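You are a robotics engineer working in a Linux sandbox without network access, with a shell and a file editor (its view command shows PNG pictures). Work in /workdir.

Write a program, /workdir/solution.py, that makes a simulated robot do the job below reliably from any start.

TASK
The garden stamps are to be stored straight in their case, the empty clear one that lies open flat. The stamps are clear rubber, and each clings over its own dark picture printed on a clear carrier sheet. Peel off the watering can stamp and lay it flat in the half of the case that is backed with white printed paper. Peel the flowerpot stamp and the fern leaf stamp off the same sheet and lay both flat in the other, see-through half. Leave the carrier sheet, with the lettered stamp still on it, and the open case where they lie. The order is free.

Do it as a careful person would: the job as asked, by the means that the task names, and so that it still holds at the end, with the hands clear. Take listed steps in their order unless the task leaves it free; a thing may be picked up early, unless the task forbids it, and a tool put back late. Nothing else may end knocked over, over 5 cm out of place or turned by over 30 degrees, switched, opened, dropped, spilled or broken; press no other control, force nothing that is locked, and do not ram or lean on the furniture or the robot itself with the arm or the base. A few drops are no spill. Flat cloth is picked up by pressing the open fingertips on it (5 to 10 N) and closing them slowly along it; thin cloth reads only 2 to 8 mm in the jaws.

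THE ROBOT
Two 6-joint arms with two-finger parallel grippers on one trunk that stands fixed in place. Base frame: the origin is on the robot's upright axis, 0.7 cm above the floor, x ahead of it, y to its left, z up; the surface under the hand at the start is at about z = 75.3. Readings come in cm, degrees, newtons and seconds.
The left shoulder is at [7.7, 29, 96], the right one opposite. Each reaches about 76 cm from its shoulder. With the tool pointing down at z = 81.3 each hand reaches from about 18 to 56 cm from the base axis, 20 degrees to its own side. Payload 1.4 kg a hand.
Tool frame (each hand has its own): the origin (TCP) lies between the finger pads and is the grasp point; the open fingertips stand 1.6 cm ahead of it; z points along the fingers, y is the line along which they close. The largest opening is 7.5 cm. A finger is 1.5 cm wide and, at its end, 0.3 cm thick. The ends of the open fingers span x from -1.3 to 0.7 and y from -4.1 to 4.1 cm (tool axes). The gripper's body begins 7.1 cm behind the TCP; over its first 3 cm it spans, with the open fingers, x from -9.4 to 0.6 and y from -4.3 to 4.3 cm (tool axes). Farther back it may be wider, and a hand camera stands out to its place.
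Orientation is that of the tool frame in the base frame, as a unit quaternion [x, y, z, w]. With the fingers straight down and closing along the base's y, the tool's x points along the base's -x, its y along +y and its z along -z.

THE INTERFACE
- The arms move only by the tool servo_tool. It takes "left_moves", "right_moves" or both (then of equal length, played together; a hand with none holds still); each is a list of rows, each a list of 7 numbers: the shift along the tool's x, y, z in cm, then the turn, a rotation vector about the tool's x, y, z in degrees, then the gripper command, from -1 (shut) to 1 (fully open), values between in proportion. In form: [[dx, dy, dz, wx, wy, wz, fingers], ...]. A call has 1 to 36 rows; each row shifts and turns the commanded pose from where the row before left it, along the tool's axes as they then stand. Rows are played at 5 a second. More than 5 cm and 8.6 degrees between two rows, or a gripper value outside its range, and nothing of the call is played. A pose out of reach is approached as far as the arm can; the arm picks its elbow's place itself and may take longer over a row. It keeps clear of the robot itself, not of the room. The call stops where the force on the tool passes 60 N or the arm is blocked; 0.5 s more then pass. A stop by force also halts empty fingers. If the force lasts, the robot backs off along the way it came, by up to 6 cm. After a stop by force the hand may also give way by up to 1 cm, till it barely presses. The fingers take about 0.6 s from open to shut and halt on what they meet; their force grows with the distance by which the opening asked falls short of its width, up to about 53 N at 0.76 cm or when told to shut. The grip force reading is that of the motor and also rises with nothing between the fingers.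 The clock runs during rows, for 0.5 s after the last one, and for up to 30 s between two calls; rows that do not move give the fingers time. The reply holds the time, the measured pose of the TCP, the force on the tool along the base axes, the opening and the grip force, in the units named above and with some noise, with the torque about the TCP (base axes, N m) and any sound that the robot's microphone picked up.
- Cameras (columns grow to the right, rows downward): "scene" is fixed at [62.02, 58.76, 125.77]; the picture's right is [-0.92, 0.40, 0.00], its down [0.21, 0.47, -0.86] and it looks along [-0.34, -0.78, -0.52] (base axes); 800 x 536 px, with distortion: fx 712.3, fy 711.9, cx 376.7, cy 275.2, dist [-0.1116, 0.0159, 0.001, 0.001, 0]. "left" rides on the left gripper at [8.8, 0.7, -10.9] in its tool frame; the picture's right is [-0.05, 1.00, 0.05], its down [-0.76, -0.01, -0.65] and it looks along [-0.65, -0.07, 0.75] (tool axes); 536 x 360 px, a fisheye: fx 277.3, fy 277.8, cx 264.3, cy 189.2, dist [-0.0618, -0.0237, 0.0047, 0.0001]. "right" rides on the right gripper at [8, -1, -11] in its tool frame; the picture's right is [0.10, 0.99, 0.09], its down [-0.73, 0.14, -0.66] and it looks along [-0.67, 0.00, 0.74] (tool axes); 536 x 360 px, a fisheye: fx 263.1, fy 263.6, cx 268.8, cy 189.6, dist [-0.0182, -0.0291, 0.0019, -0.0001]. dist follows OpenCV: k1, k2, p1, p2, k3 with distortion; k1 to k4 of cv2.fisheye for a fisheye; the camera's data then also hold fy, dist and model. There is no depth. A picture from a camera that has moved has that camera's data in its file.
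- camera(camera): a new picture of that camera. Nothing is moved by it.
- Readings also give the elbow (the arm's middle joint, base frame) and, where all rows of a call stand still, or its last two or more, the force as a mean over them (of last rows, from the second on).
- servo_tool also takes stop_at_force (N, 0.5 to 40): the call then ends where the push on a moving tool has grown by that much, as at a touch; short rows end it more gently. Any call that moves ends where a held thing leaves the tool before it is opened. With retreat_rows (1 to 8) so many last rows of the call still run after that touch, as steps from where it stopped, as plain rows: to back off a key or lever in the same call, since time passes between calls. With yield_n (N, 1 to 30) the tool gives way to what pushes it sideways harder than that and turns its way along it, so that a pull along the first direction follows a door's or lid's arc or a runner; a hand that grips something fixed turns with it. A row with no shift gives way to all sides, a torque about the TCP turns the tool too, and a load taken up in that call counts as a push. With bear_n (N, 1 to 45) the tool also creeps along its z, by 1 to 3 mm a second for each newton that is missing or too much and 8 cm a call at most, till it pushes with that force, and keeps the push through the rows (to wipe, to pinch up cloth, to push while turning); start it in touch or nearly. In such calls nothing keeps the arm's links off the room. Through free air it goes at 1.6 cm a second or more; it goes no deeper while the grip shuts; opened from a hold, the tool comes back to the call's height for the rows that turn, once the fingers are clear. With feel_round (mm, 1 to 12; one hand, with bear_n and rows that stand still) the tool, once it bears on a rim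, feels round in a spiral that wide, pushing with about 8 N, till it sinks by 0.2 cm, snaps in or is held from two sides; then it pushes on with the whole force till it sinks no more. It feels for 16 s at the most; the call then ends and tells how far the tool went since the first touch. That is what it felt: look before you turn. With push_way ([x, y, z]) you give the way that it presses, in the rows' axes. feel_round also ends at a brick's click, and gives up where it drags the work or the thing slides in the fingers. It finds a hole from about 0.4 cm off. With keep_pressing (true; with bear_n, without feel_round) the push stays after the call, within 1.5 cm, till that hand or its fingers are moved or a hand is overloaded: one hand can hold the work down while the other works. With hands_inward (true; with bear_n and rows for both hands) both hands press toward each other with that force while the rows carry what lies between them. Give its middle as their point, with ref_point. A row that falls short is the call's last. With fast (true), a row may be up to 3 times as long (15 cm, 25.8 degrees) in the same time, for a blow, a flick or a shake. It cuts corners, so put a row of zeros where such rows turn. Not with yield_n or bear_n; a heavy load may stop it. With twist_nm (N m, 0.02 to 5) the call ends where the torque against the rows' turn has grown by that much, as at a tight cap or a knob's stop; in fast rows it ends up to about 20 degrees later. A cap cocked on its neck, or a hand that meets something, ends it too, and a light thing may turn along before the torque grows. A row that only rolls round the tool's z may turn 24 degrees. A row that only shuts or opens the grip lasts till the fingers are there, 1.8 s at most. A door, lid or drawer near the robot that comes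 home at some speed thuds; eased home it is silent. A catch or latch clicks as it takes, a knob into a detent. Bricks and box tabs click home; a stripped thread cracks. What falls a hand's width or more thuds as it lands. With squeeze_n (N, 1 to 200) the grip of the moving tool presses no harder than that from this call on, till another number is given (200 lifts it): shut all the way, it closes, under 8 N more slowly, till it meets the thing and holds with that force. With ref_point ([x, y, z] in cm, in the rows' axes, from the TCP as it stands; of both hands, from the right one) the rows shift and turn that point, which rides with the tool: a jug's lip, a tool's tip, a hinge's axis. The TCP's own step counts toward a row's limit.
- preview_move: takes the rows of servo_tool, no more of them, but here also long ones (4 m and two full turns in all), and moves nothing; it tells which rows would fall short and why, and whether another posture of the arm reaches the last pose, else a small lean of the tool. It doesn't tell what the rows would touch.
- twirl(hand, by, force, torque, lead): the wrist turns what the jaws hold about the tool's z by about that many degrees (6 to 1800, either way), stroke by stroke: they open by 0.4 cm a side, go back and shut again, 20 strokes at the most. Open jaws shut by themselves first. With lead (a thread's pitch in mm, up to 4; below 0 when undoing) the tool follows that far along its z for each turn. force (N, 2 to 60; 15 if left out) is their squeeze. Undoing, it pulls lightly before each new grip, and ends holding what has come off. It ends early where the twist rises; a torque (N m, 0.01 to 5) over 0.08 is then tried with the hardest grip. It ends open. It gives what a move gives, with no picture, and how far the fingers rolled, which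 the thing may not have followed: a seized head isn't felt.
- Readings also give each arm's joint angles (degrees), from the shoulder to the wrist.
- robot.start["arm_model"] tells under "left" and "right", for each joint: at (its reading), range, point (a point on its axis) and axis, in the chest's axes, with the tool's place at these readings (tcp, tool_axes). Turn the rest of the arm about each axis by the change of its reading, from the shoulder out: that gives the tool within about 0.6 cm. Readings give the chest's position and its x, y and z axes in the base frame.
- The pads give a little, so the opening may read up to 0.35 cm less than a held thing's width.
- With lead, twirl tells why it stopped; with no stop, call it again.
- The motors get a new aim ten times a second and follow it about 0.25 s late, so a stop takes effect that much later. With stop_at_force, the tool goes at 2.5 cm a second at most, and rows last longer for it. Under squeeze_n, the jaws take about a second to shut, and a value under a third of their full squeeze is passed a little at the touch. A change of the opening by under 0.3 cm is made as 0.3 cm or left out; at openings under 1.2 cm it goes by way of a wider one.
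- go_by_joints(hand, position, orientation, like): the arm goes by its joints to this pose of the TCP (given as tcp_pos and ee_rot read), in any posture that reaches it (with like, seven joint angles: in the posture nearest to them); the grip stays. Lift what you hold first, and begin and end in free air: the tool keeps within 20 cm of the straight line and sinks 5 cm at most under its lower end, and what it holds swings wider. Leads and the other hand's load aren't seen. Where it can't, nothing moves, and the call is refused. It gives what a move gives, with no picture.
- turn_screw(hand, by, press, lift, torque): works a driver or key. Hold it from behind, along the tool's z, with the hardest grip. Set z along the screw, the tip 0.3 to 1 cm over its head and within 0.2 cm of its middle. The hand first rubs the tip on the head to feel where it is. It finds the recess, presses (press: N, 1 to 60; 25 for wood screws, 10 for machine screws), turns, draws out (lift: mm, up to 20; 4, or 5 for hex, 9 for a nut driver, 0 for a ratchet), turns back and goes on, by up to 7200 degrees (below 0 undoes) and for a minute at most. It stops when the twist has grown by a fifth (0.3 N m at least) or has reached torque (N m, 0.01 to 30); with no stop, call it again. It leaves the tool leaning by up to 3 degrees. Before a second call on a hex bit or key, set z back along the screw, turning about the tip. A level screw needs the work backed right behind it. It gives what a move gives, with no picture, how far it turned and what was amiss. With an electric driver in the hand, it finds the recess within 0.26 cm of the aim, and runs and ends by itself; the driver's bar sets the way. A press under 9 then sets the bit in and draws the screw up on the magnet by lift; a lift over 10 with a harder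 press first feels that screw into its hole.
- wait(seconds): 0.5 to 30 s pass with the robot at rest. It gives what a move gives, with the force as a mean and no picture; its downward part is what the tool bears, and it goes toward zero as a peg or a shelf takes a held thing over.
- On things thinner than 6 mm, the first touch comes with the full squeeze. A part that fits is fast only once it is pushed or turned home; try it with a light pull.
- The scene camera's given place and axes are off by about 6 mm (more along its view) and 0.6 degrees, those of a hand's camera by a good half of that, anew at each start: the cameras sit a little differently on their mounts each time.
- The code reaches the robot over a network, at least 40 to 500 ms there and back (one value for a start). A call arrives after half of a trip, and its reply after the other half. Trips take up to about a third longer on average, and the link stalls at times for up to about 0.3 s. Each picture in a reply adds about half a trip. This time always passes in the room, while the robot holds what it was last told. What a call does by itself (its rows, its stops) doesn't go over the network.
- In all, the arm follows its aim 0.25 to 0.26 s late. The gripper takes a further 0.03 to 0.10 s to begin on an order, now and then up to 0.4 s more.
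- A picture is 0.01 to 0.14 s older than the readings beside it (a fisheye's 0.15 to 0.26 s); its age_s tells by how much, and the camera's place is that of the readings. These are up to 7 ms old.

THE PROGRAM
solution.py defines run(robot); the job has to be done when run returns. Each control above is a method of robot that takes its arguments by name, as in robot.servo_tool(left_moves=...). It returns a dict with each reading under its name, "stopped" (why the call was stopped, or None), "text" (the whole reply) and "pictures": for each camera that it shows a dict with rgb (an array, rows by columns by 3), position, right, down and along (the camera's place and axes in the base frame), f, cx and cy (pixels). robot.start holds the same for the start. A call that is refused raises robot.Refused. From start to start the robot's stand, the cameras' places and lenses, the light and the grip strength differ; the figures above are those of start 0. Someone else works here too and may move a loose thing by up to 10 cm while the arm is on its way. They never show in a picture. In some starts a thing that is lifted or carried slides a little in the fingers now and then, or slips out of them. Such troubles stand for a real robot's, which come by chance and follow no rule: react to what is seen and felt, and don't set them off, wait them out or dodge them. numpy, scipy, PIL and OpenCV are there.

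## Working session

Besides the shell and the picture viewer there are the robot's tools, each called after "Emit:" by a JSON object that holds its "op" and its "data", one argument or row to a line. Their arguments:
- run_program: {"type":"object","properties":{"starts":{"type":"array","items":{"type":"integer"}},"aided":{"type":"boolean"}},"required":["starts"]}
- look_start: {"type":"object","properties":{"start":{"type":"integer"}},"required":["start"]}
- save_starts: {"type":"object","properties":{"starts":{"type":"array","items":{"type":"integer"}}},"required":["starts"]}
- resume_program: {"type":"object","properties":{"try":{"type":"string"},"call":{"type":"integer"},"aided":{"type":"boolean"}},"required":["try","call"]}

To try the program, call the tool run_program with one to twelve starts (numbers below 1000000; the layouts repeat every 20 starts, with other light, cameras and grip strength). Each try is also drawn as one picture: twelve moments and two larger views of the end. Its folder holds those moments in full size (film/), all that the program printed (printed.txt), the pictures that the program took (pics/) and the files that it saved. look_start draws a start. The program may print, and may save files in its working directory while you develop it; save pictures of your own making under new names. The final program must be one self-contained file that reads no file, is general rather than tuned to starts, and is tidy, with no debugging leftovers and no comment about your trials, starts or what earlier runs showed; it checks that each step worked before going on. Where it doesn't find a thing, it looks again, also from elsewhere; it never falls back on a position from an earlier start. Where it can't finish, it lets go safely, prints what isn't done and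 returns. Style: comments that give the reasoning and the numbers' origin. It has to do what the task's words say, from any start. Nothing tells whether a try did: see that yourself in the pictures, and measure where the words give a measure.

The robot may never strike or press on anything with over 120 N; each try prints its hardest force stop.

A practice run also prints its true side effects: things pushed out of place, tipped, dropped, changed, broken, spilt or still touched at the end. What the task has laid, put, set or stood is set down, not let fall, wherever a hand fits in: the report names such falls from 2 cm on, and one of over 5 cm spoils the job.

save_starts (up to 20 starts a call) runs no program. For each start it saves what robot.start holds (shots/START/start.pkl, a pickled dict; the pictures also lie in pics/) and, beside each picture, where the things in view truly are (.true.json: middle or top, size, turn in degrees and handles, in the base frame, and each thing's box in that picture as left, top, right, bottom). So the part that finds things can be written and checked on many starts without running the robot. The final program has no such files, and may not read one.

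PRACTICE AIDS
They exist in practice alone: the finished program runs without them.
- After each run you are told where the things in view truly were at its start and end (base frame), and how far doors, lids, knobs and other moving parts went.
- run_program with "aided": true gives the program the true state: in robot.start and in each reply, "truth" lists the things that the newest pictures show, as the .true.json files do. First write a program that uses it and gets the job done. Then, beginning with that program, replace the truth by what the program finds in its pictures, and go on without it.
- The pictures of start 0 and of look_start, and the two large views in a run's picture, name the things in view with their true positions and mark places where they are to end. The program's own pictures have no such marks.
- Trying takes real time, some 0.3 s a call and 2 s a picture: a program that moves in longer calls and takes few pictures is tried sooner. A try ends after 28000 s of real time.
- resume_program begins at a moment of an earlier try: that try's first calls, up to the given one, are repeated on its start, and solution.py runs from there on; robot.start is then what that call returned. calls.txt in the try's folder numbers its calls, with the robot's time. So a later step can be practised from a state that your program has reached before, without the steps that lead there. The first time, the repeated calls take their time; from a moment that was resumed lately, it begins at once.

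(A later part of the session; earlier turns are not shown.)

```bash
cd /workdir && cat src/c_vision.py
```

```text
# ------------------------------------------------------------------------------ seeing

class View:
    """A picture with its lens. `camera` is always the camera's pose in the frame of the points."""

    def __init__(self, picture):
        rgb = np.float32(picture['rgb']) + 4
        self.grey = rgb.mean(axis=2)
        # In logarithms, contrasts depend neither on the light's strength nor on its colour.
        self.log, self.warmth = np.log(self.grey), np.log(rgb[..., :2].mean(axis=2) / rgb[..., 2])
        axes = np.array([picture['right'], picture['down'], picture['along']]).T
        self.pose = pose(picture['position'], Rotation.from_matrix(axes).as_matrix())
        self.fisheye = picture['model'] == 'fisheye'
        self.dist = np.float64(picture['dist'])
        self.focal = np.array([picture['f'], picture['fy']])
        self.centre = np.array([picture['cx'], picture['cy']])
        rows, columns = self.grey.shape
        self.offsets = np.dstack(np.meshgrid(np.arange(columns), np.arange(rows))) - self.centre
        # `free` marks the usable pixels; a fisheye's corners are black.
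        self.free = np.uint8(norm(self.offsets, axis=2) < (columns / 2 - 15 if self.fisheye else np.inf))

    def pixels(self, points, camera):
        x, y, z = np.moveaxis(apply(inv(camera), points), -1, 0)
        k, r = self.dist, np.hypot(x, y) + 1e-9
        # The lens polynomials fold back far outside the picture, so the angle is capped out there.
        angle = np.minimum(np.arctan2(r, z), 1.3 if self.fisheye else 0.9)
        if self.fisheye:
            s = angle * np.polyval([*k[::-1], 1], angle ** 2) / r
            u, v = x * s, y * s
        else:
            x, y, r2 = x * np.tan(angle) / r, y * np.tan(angle) / r, np.tan(angle) ** 2
            s = np.polyval([k[4], k[1], k[0], 1], r2)
            u = x * s + 2 * k[2] * x * y + k[3] * (r2 + 2 * x * x)
            v = y * s + 2 * k[3] * x * y + k[2] * (r2 + 2 * y * y)
        return np.stack([u, v], axis=-1) * self.focal + self.centre

    def rays(self, window):
        spots = self.offsets[window] / self.focal
        undistort = cv2.fisheye.undistortPoints if self.fisheye else cv2.undistortPoints
        flat = undistort(spots.reshape(-1, 1, 2), np.eye(3), self.dist).reshape(spots.shape)
        return np.dstack([flat, np.ones(flat.shape[:2])])

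    def top_view(self, image, points, camera):
        """`image` at a grid of points, and which of them the picture shows."""
        at = np.float32(self.pixels(points, camera))
        shown = cv2.remap(np.float32(self.free), at, None, cv2.INTER_LINEAR) > 0.99
        return cv2.remap(blur(image, 0.7), at, None, cv2.INTER_LINEAR, borderMode=cv2.BORDER_REPLICATE), shown

    def hide(self, corners, camera):
        """Marks a convex block as in the way. Its edges bend in a fisheye, hence the midpoints."""
        corners = np.asarray(corners)
        points = (corners[:, None] + corners[None]).reshape(-1, 3) / 2
        cv2.fillConvexPoly(self.free, cv2.convexHull(np.int32(self.pixels(points, camera))), 0)


def correlate(image, shown, pattern, window, grain):
    """Normalised correlation of `pattern`, within `window`, with the shown part of `image`.

    `grain` is a contrast too faint to count, which keeps plain surfaces from matching. What is
    hidden lowers the score, so a sliver at the picture's border can't win.
    """
    def total(values, weights):
        return cv2.filter2D(np.float32(values * shown), -1, np.float32(weights * window), borderType=cv2.BORDER_CONSTANT)

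    pattern = pattern - pattern[window].mean()
    count, first = total(1, 1) + 1, total(image, 1)
    spread = np.maximum(total(image ** 2, 1) - first ** 2 / count, 0) + grain ** 2 * window.sum()
    return (total(image, pattern) - first * total(1, pattern) / count) / np.sqrt(spread) / norm(pattern[window])


def best_places(score, places, around, yaws):
    """The best of `places` for each yaw, best first. `score` maps the turned grid `around` to a score map."""
    found = []
    for yaw in yaws:
        scores = score(around @ turn([0, 0, yaw]))
        best = np.unravel_index(scores.argmax(), scores.shape)
        found.append((float(scores[best]), level(places[best], yaw)))
    return sorted(found, key=lambda item: -item[0])


def search_sheet(view, camera, reach, yaws):
    """Rough poses of the sheet within `reach` of the origin, from its pattern of small dark patches."""
    places = grid(reach + 8, reach + 8, 0.25)
    top, shown = view.top_view(view.log, places, camera)
    dark = blur(np.maximum(-cv2.morphologyEx(top, cv2.MORPH_BLACKHAT, np.ones((15, 15))), -0.9) * shown, 1)

    def score(points):
        window = (box(points[..., 0], points[..., 1], 4.4, 8.2) < 0) & (look_up(DRAWN, points) > 0)
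        return correlate(dark, shown, look_up(SOFT_SHADE, points), window, 0.055)

    return best_places(score, places, grid(9, 9, 0.25), yaws)


def fit_sheet(view, camera, tilt_known=False):
    """Refines the camera's pose in the sheet's frame till the drawn sheet covers the seen one.

    Returns the correlation of the prints and the pose. It is a Gauss-Newton fit on band-passed
    pictures, coarse to fine; each zone gets its own contrast, as a stamp pales its print.
    """
    first, match = camera, 0.0
    tilt_weight = 100 if tilt_known else 0.05
    prior = np.diag([0.1, 0.1, 0.1, tilt_weight, tilt_weight, 0.01])  # 1 / (expected error)^2
    for sigma in (6, 3, 1.2) if view.fisheye else (3, 1.2):
        fine = sigma < 2
        outline = np.maximum(view.pixels(grid(5.5, 9.9, 1.1).reshape(-1, 3), camera), 0).astype(int)
        (u0, v0), (u1, v1) = outline.min(axis=0), outline.max(axis=0)
        window = np.s_[v0:v1, u0:u1]
        if min(view.log[window].shape) < 12:
            return 0.0, camera
        rays = view.rays(window)
        for _ in range(8):
            turned = rays @ camera[:3, :3].T
            hits = camera[:3, 3] + turned * camera[2, 3] / np.maximum(-turned[..., 2:], 0.02)
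            valid = look_up(DRAWN, hits) * view.free[window]
            zone = look_up(ZONE, hits) * valid
            use = (zone > 0) & ((zone != EDGE_ZONE) | fine)
            if use.sum() < 300:
                return 0.0, camera
            seen, drawn = (blur_within(image, valid, sigma) - blur_within(image, valid, 3 * sigma)
                           for image in (view.log[window], blur(look_up(SHADE, hits, cv2.INTER_LINEAR), 0.7)))
            slope = np.stack(np.gradient(drawn)[::-1], axis=-1)[use]
            seen, drawn, zone, hits = seen[use], drawn[use], zone[use], hits[use]
            contrast = np.clip(np.bincount(zone, seen * drawn) / (np.bincount(zone, drawn ** 2) + 1e-6), 0.3, 2)[zone]
            drawn, slope = drawn * contrast, slope * contrast[:, None]
            prints = zone != EDGE_ZONE
            match = float(seen[prints] @ drawn[prints] / (norm(seen[prints]) * norm(drawn[prints]) + 1e-9))

            here = view.pixels(hits, camera)
            jacobian = np.stack([((here - view.pixels(hits, pose(d[:3], turn(d[3:])) @ camera)) * slope).sum(axis=1)
                                 for d in 0.01 * np.eye(6)], axis=1) / 0.01
            misfit = seen - drawn
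            # Outliers (glints, shadows) count less, and pixels blurred together count as one.
            weight = 1 / (1 + (misfit / (0.04 if fine else 0.1)) ** 2)
            weight /= 4 * np.pi * sigma ** 2 * max(np.mean(misfit ** 2), 0.02 ** 2)
            moved = camera @ inv(first)
            step = np.linalg.solve(jacobian.T @ (jacobian * weight[:, None]) + prior,
                                   jacobian.T @ (weight * misfit) - prior @ np.r_[moved[:3, 3], turn_vector(moved[:3, :3])])
            camera = pose(step[:3], turn(step[3:])) @ camera
            if abs(step * [5, 5, 5, 1, 1, 1]).max() < 0.02 * sigma ** 2:
                break
    return match, camera


def search_case(view, camera, reach, yaws):
    """Score and pose of the case: white paper beside a bare half with a thin bright rim.

    Both have to match, since loose white card looks like the paper but has no rim next to it.
    """
    places = grid(reach + 15, reach + 15, 0.3)
    top, shown = view.top_view(view.log, places, camera)
    lines = blur(np.minimum(cv2.morphologyEx(top, cv2.MORPH_TOPHAT, np.ones((5, 5))), 0.3), 1)

    def score(points):
        x, y = points[..., 0], points[..., 1]
        rim = box(x, y, *CASE_HALF)
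        paper_match = correlate(top - top.mean(), shown, 1.0 * ((rim < 0) & (y > -0.5)), rim < 2, 0.1)
        rim_match = correlate(lines, shown, np.exp(-(rim / 0.5) ** 2), (rim < 2) & (y < -2), 0.01)
        return np.sqrt(np.maximum(paper_match, 0) * np.maximum(rim_match, 0))

    return best_places(score, places, grid(19.5, 19.5, 0.3), yaws)[0]


# Clear rubber shows in two ways: its edges that face the camera shine as thin lines, and it lays
# a beige haze on what is under it. These are the changes that the haze makes, in logarithms.
HAZE_ON_INK = 0.22    # brightness
HAZE_ON_MAT = 0.03    # warmth
HAZE_ON_PAPER = 0.02  # warmth
CELL = 0.1            # cm per pixel of the top views in which rubber is sought


def rubber_clues(view, camera, places):
    """Top views of brightness, warmth and thin bright lines, and where they are seen steeply enough."""
    top, shown = view.top_view(view.log, places, camera)
    warmth, _ = view.top_view(view.warmth, places, camera)
    lines = np.minimum(cv2.morphologyEx(top, cv2.MORPH_TOPHAT, disc(7)), 0.15)
    return top, warmth, lines, shown & (camera[2, 3] > 0.3 * norm(camera[:3, 3] - places, axis=2))


def match_rubber(stamp, camera, places, lines, haze):
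    """Score and pose of `stamp`. `lines` and `haze` (1 under rubber) are each an image and where it holds."""
    toward_camera = camera[:2, 3] - places.mean(axis=(0, 1))[:2]

    def score(points):
        edge = stamp.outline(points[..., 0], points[..., 1]) - RUBBER_MARGIN
        facing = np.dstack(np.gradient(edge, CELL)) @ toward_camera / norm(toward_camera)
        shine = np.exp(-(edge / 0.16) ** 2) * np.clip(0.5 + 1.5 * facing, 0, 1)
        matches = correlate(*lines, shine, edge < 0.8, 0.008), correlate(*haze, 1.0 * (edge < 0), edge < 0.8, 0.25)
        return norm(np.maximum(matches, 0), axis=0)

    return best_places(score, places, grid(4.8, 4.8, CELL), range(0, 360, 6))[0]


def print_is_bare(stamp, before, now):
    """Whether the stamp's print has darkened against its surroundings, as it does without the rubber.

    `before` and `now` are a view and its camera each, from about the same place.
    """
    offsets = grid(4.5, 4.5, CELL)
    places = offsets + [*stamp.home, 0]
    (old, old_shown), (new, shown) = (view.top_view(view.log, places, camera) for view, camera in (before, now))
    x, y, shown = offsets[..., 0], offsets[..., 1], shown & old_shown
    ink = shown & (stamp.picture(x, y) < -0.1)
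    blank = shown & (abs(stamp.outline(x, y) - 0.8) < 0.4) & (look_up(SOFT_SHADE, places) > -0.05)
    return ink.any() and np.median((new - old)[blank]) - np.median((new - old)[ink]) > HAZE_ON_INK / 3


def search_round_sheet(stamp, before, now, others):
    """Score and pose of `stamp` in the sheet's frame, from what has changed since it clung at home.

    `before` and `now` are a view and its camera each, from about the same place.
    """
    offsets = grid(10, 10, CELL)
    places = offsets + [*stamp.home, 0]
    old_top, old_warmth, old_lines, old_shown = rubber_clues(*before, places)
    top, warmth, lines, shown = rubber_clues(*now, places)
    shown &= old_shown & (clearance(places, others) > 0.4)
    ink = look_up(SOFT_SHADE, places) / SHADE.min()
    blank = shown & (ink < 0.1)

    def change(difference, sigma):
        """What isn't shared by the blank surroundings, as a shadow or the exposure would be."""
        return blur((difference - blur_within(difference, blank, sigma)) * shown, 2)

    haze = np.where(blank, change(np.clip(warmth - old_warmth, -0.08, 0.08), 40) / HAZE_ON_MAT,
                    change(top - old_top, 10) / HAZE_ON_INK / np.maximum(ink, 0.3))
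    haze = np.clip(haze + (stamp.outline(offsets[..., 0], offsets[..., 1]) < RUBBER_MARGIN), -0.3, 1.3)
    new_lines = blur(np.maximum(lines - cv2.dilate(old_lines, disc(5)), 0), 1)
    return match_rubber(stamp, now[1], places, (new_lines, shown), (haze, blank | shown & (ink > 0.3)))


def search_round_case(stamp, view, camera, centre, others):
    """Score and pose of `stamp` near `centre`, in the case's frame."""
    places = grid(9, 9, CELL) + [*centre, 0.1]
    _, warmth, lines, shown = rubber_clues(view, camera, places)
    shown &= clearance(places, others) > 0.6
    tray = box(places[..., 0], places[..., 1] - TRAY_Y, *TRAY_HALF)
    paper = shown & (tray < 0)
    # The hand's shadow tints the paper too, but widely; taking that out also halves the haze.
    haze = (blur_within(warmth, paper, 2) - blur_within(warmth, paper, 15)) / (HAZE_ON_PAPER / 2)
    # Lines that run straight along or across the case for 7 cm are wood grain or the mat's edge.
    lines = blur(lines, 1)
    long_lines = np.maximum(*(cv2.morphologyEx(cv2.dilate(lines, disc(5)), cv2.MORPH_OPEN, np.ones(size))
                              for size in ((71, 1), (1, 71))))
    return match_rubber(stamp, camera, places, (np.maximum(lines - long_lines, 0), shown & ~paper), (haze, paper))
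```

```bash
cd /workdir && cat src/d_hand.py; cat dev/hook.py dev/mk.sh dev/br.sh
```

```text
# ------------------------------------------------------------------------------ the hands

# The nib is the fingertips' corner on the camera's side (tool frame). It is their lowest point
# when they lean away from the robot, so all poses of a hand are poses of its nib.
NIB = np.array([0.6, 0.0, 1.6])
WIDE_OPEN = 7.5


def stance(position, yaw, lean):
    """The nib's pose with the fingers closing across the heading `yaw` and leaning along it."""
    return pose(position, turn([0, 0, yaw]) @ turn([0, 180 - lean, 0]))


def gripper_blocks(width, margin=0.25):
    """Convex blocks, in the nib's frame, that cover the fingers and the gripper's body."""
    sections = [(margin, 1.2, 0.25), (-2.4, 2.6, 0.6), (-6.5, 6.5, 2.4), (-8.7, 10, 2.4)]  # z, breadth, thickness
    for side in (1, -1):
        for pair in zip(sections, sections[1:]):
            yield [(x, side * (width / 2 + y), z) for z, breadth, thickness in pair
                   for x in (margin, -breadth - margin) for y in (-margin, thickness + margin)]
    yield [(x, y, z) for x in (0.3, -10.5) for y in (-5, 5) for z in (-8, -12)]


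def fit_fingers(view, mount, width):
    """Shifts the camera's mount till drawn fingertips cover the seen ones. Returns misfit and mount."""
    def silhouette(shift, side, pixels):
        sections = ((0, (0, -1.08), (0.035, 0.3)), (-2.4, (0.06, -3.3), (0.035, 0.69)))
        wedge = [(x, side * (width / 2 + y), z) for z, xs, ys in sections for x in xs for y in ys]
        corners = view.pixels(wedge, pose(shift) @ mount)
        hull = corners[cv2.convexHull(np.float32(corners), returnPoints=False)[:, 0]]
        sides = np.roll(hull, -1, axis=0) - hull
        normals = sides[:, ::-1] * [1, -1] / norm(sides, axis=1)[:, None]
        outside = (pixels @ normals.T - (hull * normals).sum(axis=1)).max(axis=-1)
        return cv2.GaussianBlur(np.clip(0.5 - outside, 0, 1), (0, 0), 0.9)

    def misfit(shift):
        errors = []
        for side, pixels in patches:
            grey, inside = view.grey[pixels[..., 1], pixels[..., 0]].ravel(), silhouette(shift, side, pixels).ravel()
            ramp = (pixels - pixels.mean(axis=(0, 1))).reshape(-1, 2)  # the background may shade off
            terms = np.c_[inside, 1 - inside, (1 - inside)[:, None] * ramp]
            levels = np.linalg.lstsq(terms, grey, rcond=None)[0]
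            errors.append((terms @ levels - grey) / max(levels[1] - levels[0], 1))
        return np.concatenate(errors)

    tips = np.array([[0, width / 2, 0], [0, -width / 2, 0]])
    seen, patches = view.pixels(tips, mount), []
    for side, tip in zip((1, -1), seen):  # each dark tip is sought within 25 pixels, some 1.3 cm
        u, v = np.int32(tip.round())
        pixels = np.dstack(np.meshgrid(np.arange(u - 16, u + 17), np.arange(v - 8, v + 22)))
        scores = cv2.matchTemplate(view.grey[v - 33:v + 47, u - 41:u + 42],
                                   -np.float32(silhouette(np.zeros(3), side, pixels)), cv2.TM_CCOEFF_NORMED)
        offset = np.array(cv2.minMaxLoc(scores)[3]) - 25
        tip += offset
        patches.append((side, pixels + offset))
    rough = least_squares(lambda shift: (view.pixels(tips, pose(shift) @ mount) - seen).ravel(), np.zeros(3)).x
    fit = least_squares(misfit, rough, loss='soft_l1', f_scale=0.1, max_nfev=20)
    return float(fit.fun.std()), pose(fit.x) @ mount


class Arm:
    """One arm's kinematics and springiness."""
    JOINTS = [0, 1, 3, 4, 5, 6]  # the third of the seven readings is a fixed joint
    STIFFNESS = np.array([8000, 8000, 8000, 1000, 1000, 1000])  # N cm per radian: torque over lag

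    def __init__(self, start, side):
        model = start['arm_model'][side]
        chest = pose(start['chest position'], np.array(start['chest axes']).T)
        self.zero = np.array(model['at'])[self.JOINTS]
        self.points = apply(chest, model['point'])[self.JOINTS]
        self.axes = np.array(model['axis'])[self.JOINTS] @ chest[:3, :3].T
        self.nib = chest @ pose(model['tcp'], np.array(model['tool_axes']).T) @ pose(NIB)
        self.low, self.high = (np.array(model['range'])[self.JOINTS] + [3, -3]).T
        self.low[2] = 22  # the elbow is straight at 14 degrees

    def forward(self, angles):
        """The nib's pose and its Jacobian."""
        frame, points, axes = np.eye(4), [], []
        for point, axis, rotation in zip(self.points, self.axes, turn(self.axes * (angles - self.zero)[:, None])):
            points.append(apply(frame, point))
            axes.append(frame[:3, :3] @ axis)
            frame = frame @ pose(point - rotation @ point, rotation)
        nib = frame @ self.nib
        return nib, np.vstack([np.cross(axes, nib[:3, 3] - points).T, np.transpose(axes)])

    def solve(self, target, angles=(30, 50, 70, 40, 90, 0)):
        """The allowed angles that come nearest to `target`."""
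        angles, weight = np.float64(angles), np.array([1, 1, 1, 20, 20, 20])  # 20 cm: the hand's length
        for _ in range(30):
            nib, jacobian = self.forward(angles)
            error = np.r_[target[:3, 3] - nib[:3, 3], np.radians(turn_vector(target[:3, :3] @ nib[:3, :3].T))]
            room = np.radians(np.clip([self.low - angles, self.high - angles], -20, 20))
            step = np.degrees(lsq_linear(jacobian * weight[:, None], error * weight, tuple(room), 'bvls').x)
            angles = angles + step
            if abs(step).max() < 0.05:
                break
        return angles

    def reaches(self, target):
        """Whether `target` leaves every joint some room for corrections."""
        angles = self.solve(target)
        return min((angles - self.low).min(), (self.high - angles).min()) > 4

    def straining(self, held, force, moment=(0, 0, 0)):
        """The aim that makes the nib, held at `held`, exert just this force and moment.

        Simply aiming lower would also push sideways, and drag the light mat along.
        """
        angles = self.solve(held)
        torques = self.forward(angles)[1].T @ np.r_[force, moment]
        return self.forward(angles + np.degrees(torques / self.STIFFNESS))[0]


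class Hand:
    """One gripper. `aim` is its commanded pose, `read` the motors' reading, `nib` where it truly is."""

    def __init__(self, robot, side, hands):
        self.robot, self.side, self.hands = robot, side, hands
        self.arm = Arm(robot.start, side)
        self.note(robot.start)
        self.aim, self.opening = self.read, WIDE_OPEN
        self.mount = self.given_mount = inv(self.read) @ View(robot.start['pictures'][side]).pose
        self.twist = np.eye(3)  # the reading's error of tilt, in the tool's axes

    def note(self, reply):
        rotation = Rotation.from_quat(reply[f'{self.side}_ee_rot']).as_matrix()
        self.read = pose(reply[f'{self.side}_tcp_pos'], rotation) @ pose(NIB)
        self.width = reply[f'{self.side}_gripper_width']
        # A stop, or a pose that the robot can't take, changes what it holds as commanded.
        if 'commanded pose is now' in reply['text'] or f'{self.side} hand out of reach' in reply['text']:
            self.aim = self.read

    @property
    def nib(self):
        return self.read @ pose(rotation=self.twist)

    @property
    def camera(self):
        return self.nib @ self.mount

    @property
    def resisted(self):
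        """Whether something keeps the jaws apart. Flat rubber does; arched rubber is too soft."""
        return self.width > self.opening + 0.4

    def as_read(self, target):
        return target @ pose(rotation=self.twist.T)

    def send(self, aim, pace=2.5, swing=6, rest=0, **options):
        """Moves the aim straight to `aim`, by `pace` cm and `swing` degrees a row, within the arm's reach."""
        way, spin = aim[:3, 3] - self.aim[:3, 3], turn_vector(self.aim[:3, :3].T @ aim[:3, :3])
        count = int(np.clip(np.ceil(max(norm(way) / pace, norm(spin) / swing)), 1, 36 - rest))
        fingers = float(np.clip(2 * self.opening / WIDE_OPEN - 1, -1, 1))
        rows, last, angles = [], self.aim, self.arm.solve(self.aim)
        for share in np.arange(1, count + 1) / count:
            angles = self.arm.solve(pose(self.aim[:3, 3] + share * way, self.aim[:3, :3] @ turn(share * spin)), angles)
            here = self.arm.forward(angles)[0]
            step = pose(NIB) @ inv(last) @ here @ pose(-NIB)
            rows.append([*step[:3, 3].tolist(), *turn_vector(step[:3, :3]).tolist(), fingers])
            last = here
        reply = self.robot.servo_tool(**{f'{self.side}_moves': rows + rest * [[0] * 6 + [fingers]]}, **options)
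        self.aim = last
        for hand in self.hands:
            hand.note(reply)
        return reply

    def bring(self, aim, **how):
        """As `send`, but all the way: the robot takes a stamp that gives in the jaws for a lost one, and stops."""
        for _ in range(5):
            stopped = self.send(aim, **how)['stopped']
            if not stopped:
                return
            if 'held thing' not in stopped:
                break
        raise Trouble(f'the {self.side} arm is held up ({stopped})')

    def go(self, target, **how):
        self.bring(self.as_read(target), **how)

    def nudge(self, way, spin=(0, 0, 0), **how):
        self.bring(pose(self.aim[:3, 3] + way, turn(spin) @ self.aim[:3, :3]), **how)

    def set_fingers(self, opening, rest=1, **options):
        self.opening = opening
        self.bring(self.aim, rest=rest, **options)

    def look(self):
        view = View(self.robot.camera(camera=self.side)['pictures'][self.side])
        self.read = view.pose @ inv(self.given_mount)
        for block in gripper_blocks(self.width):
            view.hide(block, self.mount)
        return view

    def least_lean(self, position, yaw, least=14):
        """The least lean at which the hand can work at `position`, or None.

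        Leaning lengthens the reach; past 48 degrees the hand's camera would meet the desk.
        """
        for lean in range(least, 49, 2):
            if all(self.arm.reaches(self.as_read(raised(stance(position, yaw, lean), z))) for z in (-1.5, 3.5)):
                return lean
        return None

    def touch_down(self, target):
        """Sinks onto the surface at `target`, steering out the joints' lag. Returns the miss.

        The force reading is mostly friction, so the touch is known by the nib no longer following.
        """
        stalled, trail = 0, []
        for _ in range(30):
            error, height = target[:3, 3] - self.nib[:3, 3], self.read[2, 3]
            spin = turn_vector(target[:3, :3] @ self.nib[:3, :3].T)
            gain = 0.6 if error[2] < -0.35 else 0  # steering in touch would drag the work
            drop = 0.6 if error[2] < -1.5 else 0.4
            self.nudge([*(gain * error[:2]), -drop], 0.7 * gain * spin, pace=0.12, swing=0.5)
            trail.append(self.nib[:3, 3] - target[:3, 3])
            stalled = stalled + drop if height - self.read[2, 3] < 0.3 * drop and error[2] > -0.6 else 0
            # Joint friction alone can hold the nib back for up to 1 cm of aim.
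            if stalled > (0.3 if error[2] > -0.15 else 1.1):
                break
        # The fingertips stay where they first touched, though the reading creeps on as the arm flexes.
        return next(miss for miss in trail if miss[2] < trail[-1][2] + 0.15)



# ---- dev logging
import pickle, traceback
np.set_printoptions(precision=2, suppress=True, linewidth=220)
_f, _g, LOG, TRUTH, NCALL = open('say.txt', 'w'), open('brief.txt', 'w'), [], {}, [0]
NM = {'sheet': 'watering can stamp sheet', 'pot': 'flowerpot stamp', 'fern': 'fern stamp', 'can': 'watering can stamp', 'case': 'garden stamp case'}
def say(*a): print(*a, file=_f, flush=True)
def brief(*a): print(NCALL[0], *a, file=_g, flush=True); say('##', *a)
def fmt(v, p=1): return ','.join(f'{x:.{p}f}' for x in v)
def angles_of(R):
    a = Rotation.from_matrix(R @ np.diag([-1., 1, -1])).as_euler('ZXY', degrees=True); return np.array([a[0], -a[2], a[1]])
FIRST = {}
def state(name):
    if NM[name] not in TRUTH: return ''
    t, sh = TRUTH[NM[name]], TRUTH[NM['sheet']]; s0 = FIRST[NM['sheet']]; z0 = s0['centre'][2]
    c = turn([0, 0, -sh['yaw']]) @ (np.array(t['centre']) - sh['centre'])
    return f"{name}({fmt(c[:2])}) y{t['yaw']-sh['yaw']:.0f} t{t['tilt']} z{t['foot_top_z'][0]-z0:.1f}-{t['foot_top_z'][1]-z0:.1f} sh{fmt(np.array(sh['centre'])-s0['centre'])}"
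class Spy:
    subject = 'fern'
    def __init__(self, robot):
        self.robot, self.start, self.Refused = robot, robot.start, robot.Refused; Spy.job = None; self.take(robot.start); FIRST.update(TRUTH); NCALL[0] = 0
    def take(self, r):
        NCALL[0] += 1
        for t in r.get('truth') or []: TRUTH[t['name']] = t
        return r
    def camera(self, **k): return self.take(self.robot.camera(**k))
    def servo_tool(self, **k): return self.take(self.robot.servo_tool(**k))
    def wait(self, **k): return self.take(self.robot.wait(**k))
_send, _look = Hand.send, Hand.look
def send(self, *a, **k):
    r = _send(self, *a, **k); s = self.side
    who = [f.name for f in traceback.extract_stack()[:-1] if f.name not in ('go', 'nudge', 'set_fingers', 'g', 'bring')][-1]
    extra = [l[:110] for l in r['text'].split('\n') if not l.startswith(('t:', 'left_', 'right_', 'chest')) and 'allow a turn' not in l]
    self.line = f"{fmt(self.nib[:3,3],2)} a{fmt(angles_of(self.nib[:3,:3]))} e{fmt(self.read[:3,3]-self.aim[:3,3])} F{fmt(r[s+'_force'],0)} w{self.width},{r[s+'_grip_force']:.0f} {state(Spy.subject)}"
    say(NCALL[0], s[0], who, self.line, *extra)
    if any('held thing' not in e for e in extra): brief('!!', *extra)
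    elif extra and who not in ('work_loose', 'lift', 'pinch'): word(f'LEFT@{NCALL[0]}:{who}')
    return r
def look(self):
    v = _look(self); who = [f.name for f in traceback.extract_stack()[:-1]][-3:]
    LOG.append(dict(n=NCALL[0], side=self.side, who=who, subject=Spy.subject, nib=self.nib, mount=self.mount, width=self.width, truth=dict(TRUTH), sheet=np.copy(Spy.job.sheet), case=np.copy(Spy.job.case)))
    return v
Hand.send, Hand.look = send, look
def dump(): pickle.dump(LOG, open('log.pkl', 'wb'))

SHORT = {'fern leaf': 'fern', 'flowerpot': 'pot', 'watering can': 'can'}
CALLS = []
def word(*a): print(*a, end=' ', file=_g, flush=True); say('##', *a)
def wrap(owner, name, after, before=None):
    G = globals(); f = getattr(owner, name) if owner else G[name]
    def g(*a, **k):
        if before: before(*a)
        n = NCALL[0]; r = f(*a, **k); after(r, NCALL[0] - n, *a); return r
    if owner: setattr(owner, name, g)
    else: G[name] = g
def _begin(job, stamp): Spy.job = job; Spy.subject = SHORT[stamp.name]; word(f'\n{NCALL[0]} {Spy.subject}:')
def _found(kind):
    def after(r, n, stamp, *a):
        word(f'{kind}@{NCALL[0]} {r[0]:.2f}({fmt(r[1][:2,3])},{yaw_of(r[1]):.0f})'); say('   truth', state(Spy.subject))
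        if kind == 'S': CALLS.append(dict(kind=kind, name=stamp.name, views=[(v.n, c) for v, c in a[:2]], args=[(f, s.__name__) for f, s in a[2]], result=r, truth=dict(TRUTH)))
        else: CALLS.append(dict(kind=kind, name=stamp.name, views=[(a[0].n, a[1])], args=(a[2], [(f, s.__name__) for f, s in a[3]]), result=r, truth=dict(TRUTH)))
    return after
def _fit(r, n, view, *a):
    say('FIT', round(r[0], 2))
    if view.fisheye: LOG[-1].update(cam=r[1], match=r[0])
    if r[0] < .8: word(f'fit{r[0]:.2f}')
def _case(r, n, view, cam, reach, yaws):
    say('CASE', round(r[0], 2), r[1][:2, 3])
    if r[0] < .58 and reach < 30: word(f'case{r[0]:.2f}')
wrap(Hand, 'look', lambda r, n, h: setattr(r, 'n', NCALL[0]))
wrap(Job, 'store', lambda r, n, *a: word('DONE', state(Spy.subject).split()[-1] if TRUTH else ''), _begin)
wrap(None, 'fit_fingers', lambda r, n, *a: word(f'cal{r[0]:.2f}'))
wrap(None, 'fit_sheet', _fit); wrap(None, 'search_case', _case)
wrap(None, 'search_round_sheet', _found('S')); wrap(None, 'search_round_case', _found('C'))
wrap(Job, 'stand_on', lambda r, n, j, h, t, *a: word(f'| {h.side[0]}{angles_of(t[:3,:3])[1]:.0f} n{n} x{h.miss[0]:.2f}'))
wrap(Job, 'pinch', lambda r, n, j, h, *a: word(f'w{h.width}@{NCALL[0]}'))
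wrap(Job, 'work_loose', lambda r, n, j, h, *a: r or word('HELD'))
_strokes = peeling_strokes
def peeling_strokes(*a):
    k = 0
    try:
        for k, aim in enumerate(_strokes(*a)): yield aim
    finally: word(f's{k}')
wrap(Hand, 'touch_down', lambda r, n, h, *a: setattr(h, 'miss', r))
wrap(None, 'print_is_bare', lambda r, n, *a: word('bare' if r else 'COVERED', *state(Spy.subject).split()[3:4]))
_run = run
def run(robot):
    robot = Spy(robot)
    try: _run(robot)
    finally: dump(); pickle.dump(CALLS, open('found.pkl', 'wb'))
    if TRUTH:
        robot.camera(camera='scene'); word('\nEND', *[' '.join(state(n).split()[2:4]) for n in SHORT.values()], 'case', fmt(np.array(TRUTH[NM['case']]['centre']) - FIRST[NM['case']]['centre']))
    word('\n')
cd /workdir; cat src/*.py dev/hook.py $@ > solution.py; python3 -m py_compile solution.py && python3 -m pyflakes solution.py 2>/dev/null | head
cd /workdir; r=$(ls runs | tail -1 | cut -c1-3); for d in runs/${1:-$r}_*; do echo -n "${d#runs/}"; cat $d/brief.txt; cat $d/printed.txt | tail -3; done
```

```bash
cd /workdir && cat src/e_job.py
```

```text
# ------------------------------------------------------------------------------ the job

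HOVER = 4.5     # the nib's height for aiming and carrying: a drooping stamp clears the rim, a lost one falls little
PRESS = 6       # N on the sheet while the jaws close, or they ride up over the 3 mm of rubber
SHIFTS = (0, 0.15, -0.15, 0.3, 0, -0.3, 0.15)
ROLL = 1
SHEET_MATCH = 0.6   # least scores that count as found: midway between those of the
CASE_MATCH = 0.5    # things themselves and those of the best look-alikes on the desk
STAMP_MATCH = 0.5
SURE_MATCH = 0.68


class Find(NamedTuple):
    score: float
    place: np.ndarray  # a stamp's pose in the frame of the sheet, or else of the case
    on_sheet: bool


class Job:
    """`sheet` and `case` are their poses as last seen, `stored` holds the stored stamps' poses in the case."""

    def __init__(self, robot):
        self.robot, self.hands = robot, []
        self.hands += [Hand(robot, side, self.hands) for side in ('left', 'right')]
        self.sheet = self.case = None
        self.stored = {}
        self.calibrated = []

    # -- finding things

    def park(self, hand):
        """Up, then aside: out of the other hand's way and out of the scene camera's view of the work."""
        rest = stance([30, 28 if hand.side == 'left' else -28, 92], 0, 15)
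        if hand.read[2, 3] < rest[2, 3] - 6:
            hand.nudge([-2, 0, 5])
        if norm(hand.read[:3, 3] - rest[:3, 3]) > 3:
            hand.send(rest, rest=1)

    def read_desk(self, view, camera):
        """Searches a whole picture for the sheet and the case. Returns whether it showed both."""
        desk = pose([45, 0, 76])  # the middle of what the arms reach, at about the desk's height
        for _, guess in search_sheet(view, inv(desk) @ camera, 30, range(0, 360, 8))[:3]:
            match, fitted = fit_sheet(view, inv(desk @ guess) @ camera, tilt_known=not view.fisheye)
            if match > SHEET_MATCH:
                sheet = camera @ inv(fitted)
                self.sheet = level(sheet[:3, 3], yaw_of(sheet))
                desk[2, 3] = sheet[2, 3]
                break
        rough = desk @ search_case(view, inv(desk) @ camera, 30, range(0, 360, 6))[1]
        score, correction = search_case(view, inv(rough) @ camera, 2, range(-3, 4))
        if score > CASE_MATCH:
            self.case = rough @ correction
        return match > SHEET_MATCH and score > CASE_MATCH

    def look_over_desk(self):
        """Finds the sheet and the case with the scene camera, or failing that with the hands' cameras."""
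        for hand in self.hands:
            self.park(hand)
        view = View(self.robot.camera(camera='scene')['pictures']['scene'])
        if self.read_desk(view, view.pose):
            return
        self.sheet = self.case = None
        for hand in self.hands:
            for x in (32, 40, 48):
                hand.send(stance([x, 5 if hand.side == 'left' else -5, 90], 0, 14), rest=2)
                self.read_desk(hand.look(), hand.camera)
            self.park(hand)
            if self.sheet is not None and self.case is not None:
                return
        raise Trouble('the carrier sheet or the open case is nowhere to be seen')

    def glance_at_sheet(self, hand, reach=5, yaws=(-6, 0, 6)):
        """A view from this hand with its camera in the sheet's frame, or None."""
        view = hand.look()
        guesses = []
        for height in (-1.5, 0, 1.5):
            camera = raised(inv(self.sheet) @ hand.camera, height)
            score, found = search_sheet(view, camera, reach, yaws)[0]
            guesses.append((score, inv(found) @ camera))
        match, camera = fit_sheet(view, max(guesses, key=lambda guess: guess[0])[1])
        return (view, camera) if match > SHEET_MATCH else None

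    def sight_sheet(self, hand, *search):
        """Fixes the sheet's pose against this hand's readings. Returns the view and its camera, or None.

        The sheet lies level, so a tilt that it seems to have is the reading's error.
        """
        sight = self.glance_at_sheet(hand, *search)
        if sight is None:
            return None
        view, camera = sight
        nib = camera @ inv(hand.mount)
        heading = turn([0, 0, yaw_of(hand.read) - yaw_of(nib)])
        self.sheet = pose(hand.read[:3, 3] - heading @ nib[:3, 3], heading)
        self.case[2, 3] = self.sheet[2, 3]  # the trays' floors are level with the sheet
        hand.twist = hand.read[:3, :3].T @ heading @ nib[:3, :3]
        return view, camera

    def sight_case(self, hand):
        """Fixes the case's pose against this hand's readings. Returns the view and its camera, or None."""
        view = hand.look()
        score, found = search_case(view, inv(self.case) @ hand.camera, 12, range(-36, 37, 3))
        if score < CASE_MATCH:
            return None
        self.case = self.case @ found
        return view, inv(self.case) @ hand.camera

    def survey_sheet(self, hand, stamp):
        """A steep look at the whole sheet, with the fingertips seen against the plain mat beyond it."""
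        for _ in range(2):
            place = apply(self.sheet, [0, stamp.home[1] / 2, 9]) - [4, 0, 0]
            hand.opening = WIDE_OPEN
            hand.go(stance(place, 0, hand.least_lean(place, 0, least=20) or 40), rest=2)
            if hand not in self.calibrated:
                self.calibrate(hand)
            sight = self.sight_sheet(hand, 12, range(-36, 37, 6))
            if sight and norm(apply(self.sheet, [0, stamp.home[1] / 2, 9]) - [4, 0, 0] - place) < 5:
                return sight
            self.look_over_desk()
        raise Trouble('the hand\'s camera does not find the carrier sheet')

    def calibrate(self, hand):
        """The fingertips lie up to 1 cm from where the camera's data put them, so they are measured."""
        fits = []
        for way in ([-1.5, 2, 1], [0, -4, 1], [1.5, 2, -2]):
            fits.append(fit_fingers(hand.look(), hand.given_mount, hand.width))
            if len(fits) == 1 and fits[0][0] < 0.1:  # more than this means clutter behind the tips
                break
            hand.nudge(way, rest=2)
        hand.mount = min(fits, key=lambda fit: fit[0])[1]
        self.calibrated.append(hand)

    def others(self, stamp, frame=np.eye(4)):
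        """Pose, in `frame`, and shape of all that stands out from the surface besides `stamp`."""
        things = [(self.sheet, lettering), (self.case, case_walls)]
        things += [(self.case @ self.stored[other] if other in self.stored else self.sheet @ pose([*other.home, 0]),
                    other.outline) for other in STAMPS if other is not stamp]
        return [(inv(frame) @ place, shape) for place, shape in things]

    def seek_round_case(self, hand, stamp, centre):
        """Looks steeply down at `centre` (case's frame) for the stamp."""
        place = apply(self.case, [*centre, 6])
        hand.opening = WIDE_OPEN
        hand.go(stance(place, 0, hand.least_lean(place, 0, least=4) or 30), rest=2)
        sight = self.sight_case(hand)
        if sight is None:
            return Find(0, None, False)
        sheet = inv(self.case) @ self.sheet, lambda x, y: box(x, y, *SHEET_HALF) - 0.6
        return Find(*search_round_case(stamp, *sight, centre, self.others(stamp, self.case) + [sheet]), False)

    def seek(self, hand, stamp, before, laid):
        """Looks for the stamp where it should be, then on the sheet, then along the way between."""
        def finds():
            if laid:
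                yield self.seek_round_case(hand, stamp, stamp.spot)
                yield self.seek_round_case(hand, stamp, np.add(stamp.spot, (-1.5, 2)))
            now = self.survey_sheet(hand, stamp)
            yield Find(*search_round_sheet(stamp, before, now, self.others(stamp, self.sheet)), True)
            home = apply(inv(self.case) @ self.sheet, [*stamp.home, 0])[:2]
            for share in (0.4, 0.7, 1.1):
                yield self.seek_round_case(hand, stamp, home + share * (stamp.spot - home))

        best = Find(STAMP_MATCH, None, False)
        for find in finds():
            best = max(best, find, key=lambda item: item.score)
            if best is find and (find.score > SURE_MATCH or laid and in_its_tray(stamp, find)):
                break
        if best.place is None:
            raise Trouble('it has left its print and is nowhere to be seen')
        return best

    # -- handling

    def plan_grip(self, hand, stamp, frame, shift, slack):
        """The nib's pose, the opening and the stamp's width for a pinch on the stamp at `frame`.

        Each fingertip lands up to `slack` from the stamp, but no nearer to another thing than to it.
        """
        plans, gaps = [], np.arange(0.15, slack + 0.01, 0.05)
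        for quarter in range(4):
            yaw, width = (yaw_of(frame) + 90 * quarter + 180) % 360 - 180, stamp.widths[quarter % 2]
            jaws = level(frame[:3, 3], yaw) @ pose([stamp.grip + shift, 0, 0])
            lean = hand.least_lean(jaws[:3, 3], yaw)
            if lean is None:
                continue
            rooms = [np.minimum(gaps, clearance(apply(jaws, np.outer(width / 2 + gaps + 0.3, (0, side, 0))),
                                                self.others(stamp))) for side in (1, -1)]
            left, right = gaps[np.argmax(rooms, axis=1)]
            cramped = max(0.3 - np.max(rooms, axis=1).min(), 0)
            # The leaning fingertip meets the rubber with a V whose middle lies ahead of the nib.
            ahead = 0.13 / np.tan(np.radians(2 * lean)) if stamp.slim else 0
            target = stance(apply(jaws, [-ahead, (left - right) / 2, 0]), yaw, lean)
            plans.append((lean + abs(yaw) / 4 + 100 * cramped, target, width + left + right, width))
        if not plans:
            raise Trouble('it lies out of reach')
        return min(plans, key=lambda plan: plan[0])[1:]

    def hover(self, hand, stamp, find, attempt):
        """Brings the open fingers over the stamp. Returns where they are to land, its width and the last sight."""
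        def frame():
            return (self.sheet if find.on_sheet else self.case) @ find.place

        for _ in range(4):
            # After a failed pinch the stamp may have crept unseen, so the jaws open wider.
            target, hand.opening, width = self.plan_grip(hand, stamp, frame(), SHIFTS[attempt], 1.0 if attempt else 0.6)
            grip = inv(frame()) @ target
            hand.go(raised(target, HOVER), rest=2, squeeze_n=200)
            sight = self.sight_sheet(hand) if find.on_sheet else self.sight_case(hand)
            target = frame() @ grip
            if sight and norm(target[:2, 3] - hand.read[:2, 3]) < 1:
                return target, width, sight
        raise Trouble('the hand\'s camera loses it close by')

    def stand_on(self, hand, target, tolerance):
        """Sets the open fingertips down at `target`, anew if they miss it, and presses them on."""
        for tries_left in range(5, -1, -1):
            miss = hand.touch_down(target)
            along, across, _ = abs(turn([0, 0, -yaw_of(target)]) @ miss)
            if (along < tolerance and across < 0.3) or not tries_left:
                break
            hand.nudge([*-miss[:2], 4], pace=0.3)
        hand.bring(hand.arm.straining(hand.read, (0, 0, -PRESS)), pace=0.3)

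    def pinch(self, hand, narrowest, squeeze):
        """Closes in the smallest steps that the gripper makes, as jaws that hit the rubber fast jump over it."""
        for opening in np.arange(narrowest, hand.opening - 0.3, 0.32)[::-1]:
            hand.set_fingers(opening, squeeze_n=squeeze)
            if hand.width > opening + 0.65:
                break

    def work_loose(self, hand, stamp, width, attempt):
        """Pinches the stamp and works at it. Returns whether it gave way between the jaws."""
        foot = hand.read
        narrowest, squeeze = (0.63 * width, 12) if stamp.slim else (width - 0.8, 30)
        self.pinch(hand, narrowest, squeeze)
        for aim in peeling_strokes(hand.arm, stamp, foot, ROLL * (-1) ** attempt):
            if not hand.resisted or hand.read[2, 3] > foot[2, 3] + 1.7:
                break
            hand.send(aim, pace=0.4, swing=1.5)
        if stamp.slim and not hand.resisted:
            hand.bring(hand.arm.straining(foot, (0, 0, -PRESS)), pace=0.4, swing=1.5)
            self.pinch(hand, narrowest, squeeze)
        return not hand.resisted

    def let_go(self, hand, width):
        """Opens just clear of the surface: fingers that opened while pressing would shove it."""
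        height = hand.read[2, 3]
        hand.bring(raised(hand.read, 0.6), pace=0.5)
        for _ in range(5):
            if hand.read[2, 3] > height + 0.15:
                break
            hand.nudge([0, 0, 0.3])
        hand.set_fingers(min(width + 1.4, WIDE_OPEN), rest=2, squeeze_n=200)
        hand.nudge([0, 0, HOVER], pace=0.8)

    def lift(self, hand, stamp, find, attempt):
        """Peels the stamp off what it lies on. Returns its width in the jaws, or None if it stayed behind."""
        target, width, before = self.hover(hand, stamp, find, attempt)
        self.stand_on(hand, target, 0.12 if stamp.slim else 0.25)
        free = self.work_loose(hand, stamp, width, attempt) or not find.on_sheet
        if not free:  # still flat between the jaws: has the sheet come up with it?
            sight = self.glance_at_sheet(hand)
            free = sight is not None and (sight[1] @ inv(hand.mount))[2, 3] > 1
        if free:
            hand.go(raised(target, HOVER), pace=0.6, rest=2)
            on_print = find.on_sheet and norm(find.place[:2, 3] - stamp.home) < 1
            now = self.glance_at_sheet(hand) if on_print else None
            if now is None or print_is_bare(stamp, before, now):
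                return width
        hand.touch_down(target)
        self.let_go(hand, width)
        return None

    def lay_down(self, hand, stamp, width):
        """Carries the stamp low to its tray, sets it on the floor there and pats it flat."""
        lean = min(np.degrees(np.arccos(-hand.nib[2, 2])), 26)

        def target():
            return stance(apply(self.case, [*stamp.spot, 0]), (yaw_of(self.case) + 45) % 90 - 45, lean)

        for _ in range(3):
            hand.go(pose([2, 0, HOVER]) @ target(), pace=1.5, rest=2)
            if self.sight_case(hand) and norm(target()[:2, 3] - hand.read[:2, 3]) < 5:
                break
        # Coming down backward trails a drooping stamp out flat instead of standing it on end.
        hand.go(raised(target(), 2), pace=0.5)
        hand.touch_down(target())
        foot = hand.nib
        self.let_go(hand, width)
        hand.set_fingers(0.6, rest=3)
        hand.touch_down(pose([0.3, 0, 0.3]) @ foot)
        hand.nudge([0, 0, HOVER + 1], pace=0.8)

    def choose_hand(self, stamp):
        """The hand that has to lean least; between equals, the one on the stamp's side."""
        point, yaw = apply(self.sheet, [*stamp.home, 0]), (yaw_of(self.sheet) + 90) % 180 - 90
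        return min(self.hands, key=lambda hand: (hand.least_lean(point, yaw) or 90, norm(hand.read[:3, 3] - point)))

    def store(self, stamp):
        """Brings one stamp into its tray, following it up wherever it gets to."""
        self.look_over_desk()
        hand = self.choose_hand(stamp)
        before = self.survey_sheet(hand, stamp)
        find = Find(1, pose([*stamp.home, 0]), True)
        for attempt in range(len(SHIFTS)):
            width = self.lift(hand, stamp, find, attempt)
            if width:
                self.lay_down(hand, stamp, width)
            find = self.seek(hand, stamp, before, laid=bool(width))
            if in_its_tray(stamp, find):
                self.stored[stamp] = find.place
                return
        raise Trouble('it does not stay in the fingers')


def peeling_strokes(arm, stamp, foot, first_side):
    """Aims that work a pinched stamp loose, ever harder. `foot` is where the nib stands."""
    heading = turn([0, 0, yaw_of(foot)])
    if stamp.slim:
        for side in (first_side, -first_side):
            for moment in range(30, 136, 15):
                yield arm.straining(foot, (0, 0, -PRESS), heading @ [side * moment, 0, 0])
    else:
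        for tip in (7, 0, 8, 0, 9, 0, 10, 0, 11, 0):
            yield arm.straining(pose(foot[:3, 3], turn(heading @ [0, -tip, 0]) @ foot[:3, :3]), (0, 0, -PRESS))
    for height in np.arange(0, 4, 0.5):
        yield arm.straining(raised(foot, height), (0, 0, 2))


def in_its_tray(stamp, find):
    points = grid(4, 4, CELL)
    x, y, _ = apply(find.place, points[stamp.outline(points[..., 0], points[..., 1]) < RUBBER_MARGIN]).T
    return not find.on_sheet and box(x, y - stamp.spot[1], *TRAY_HALF).max() < -0.3


def run(robot):
    job = Job(robot)
    for stamp in STAMPS:
        try:
            job.store(stamp)
        except (Trouble, robot.Refused) as trouble:
            print(f'Not done: the {stamp.name} stamp, because {trouble}.')
    for hand in job.hands:
        job.park(hand)
```

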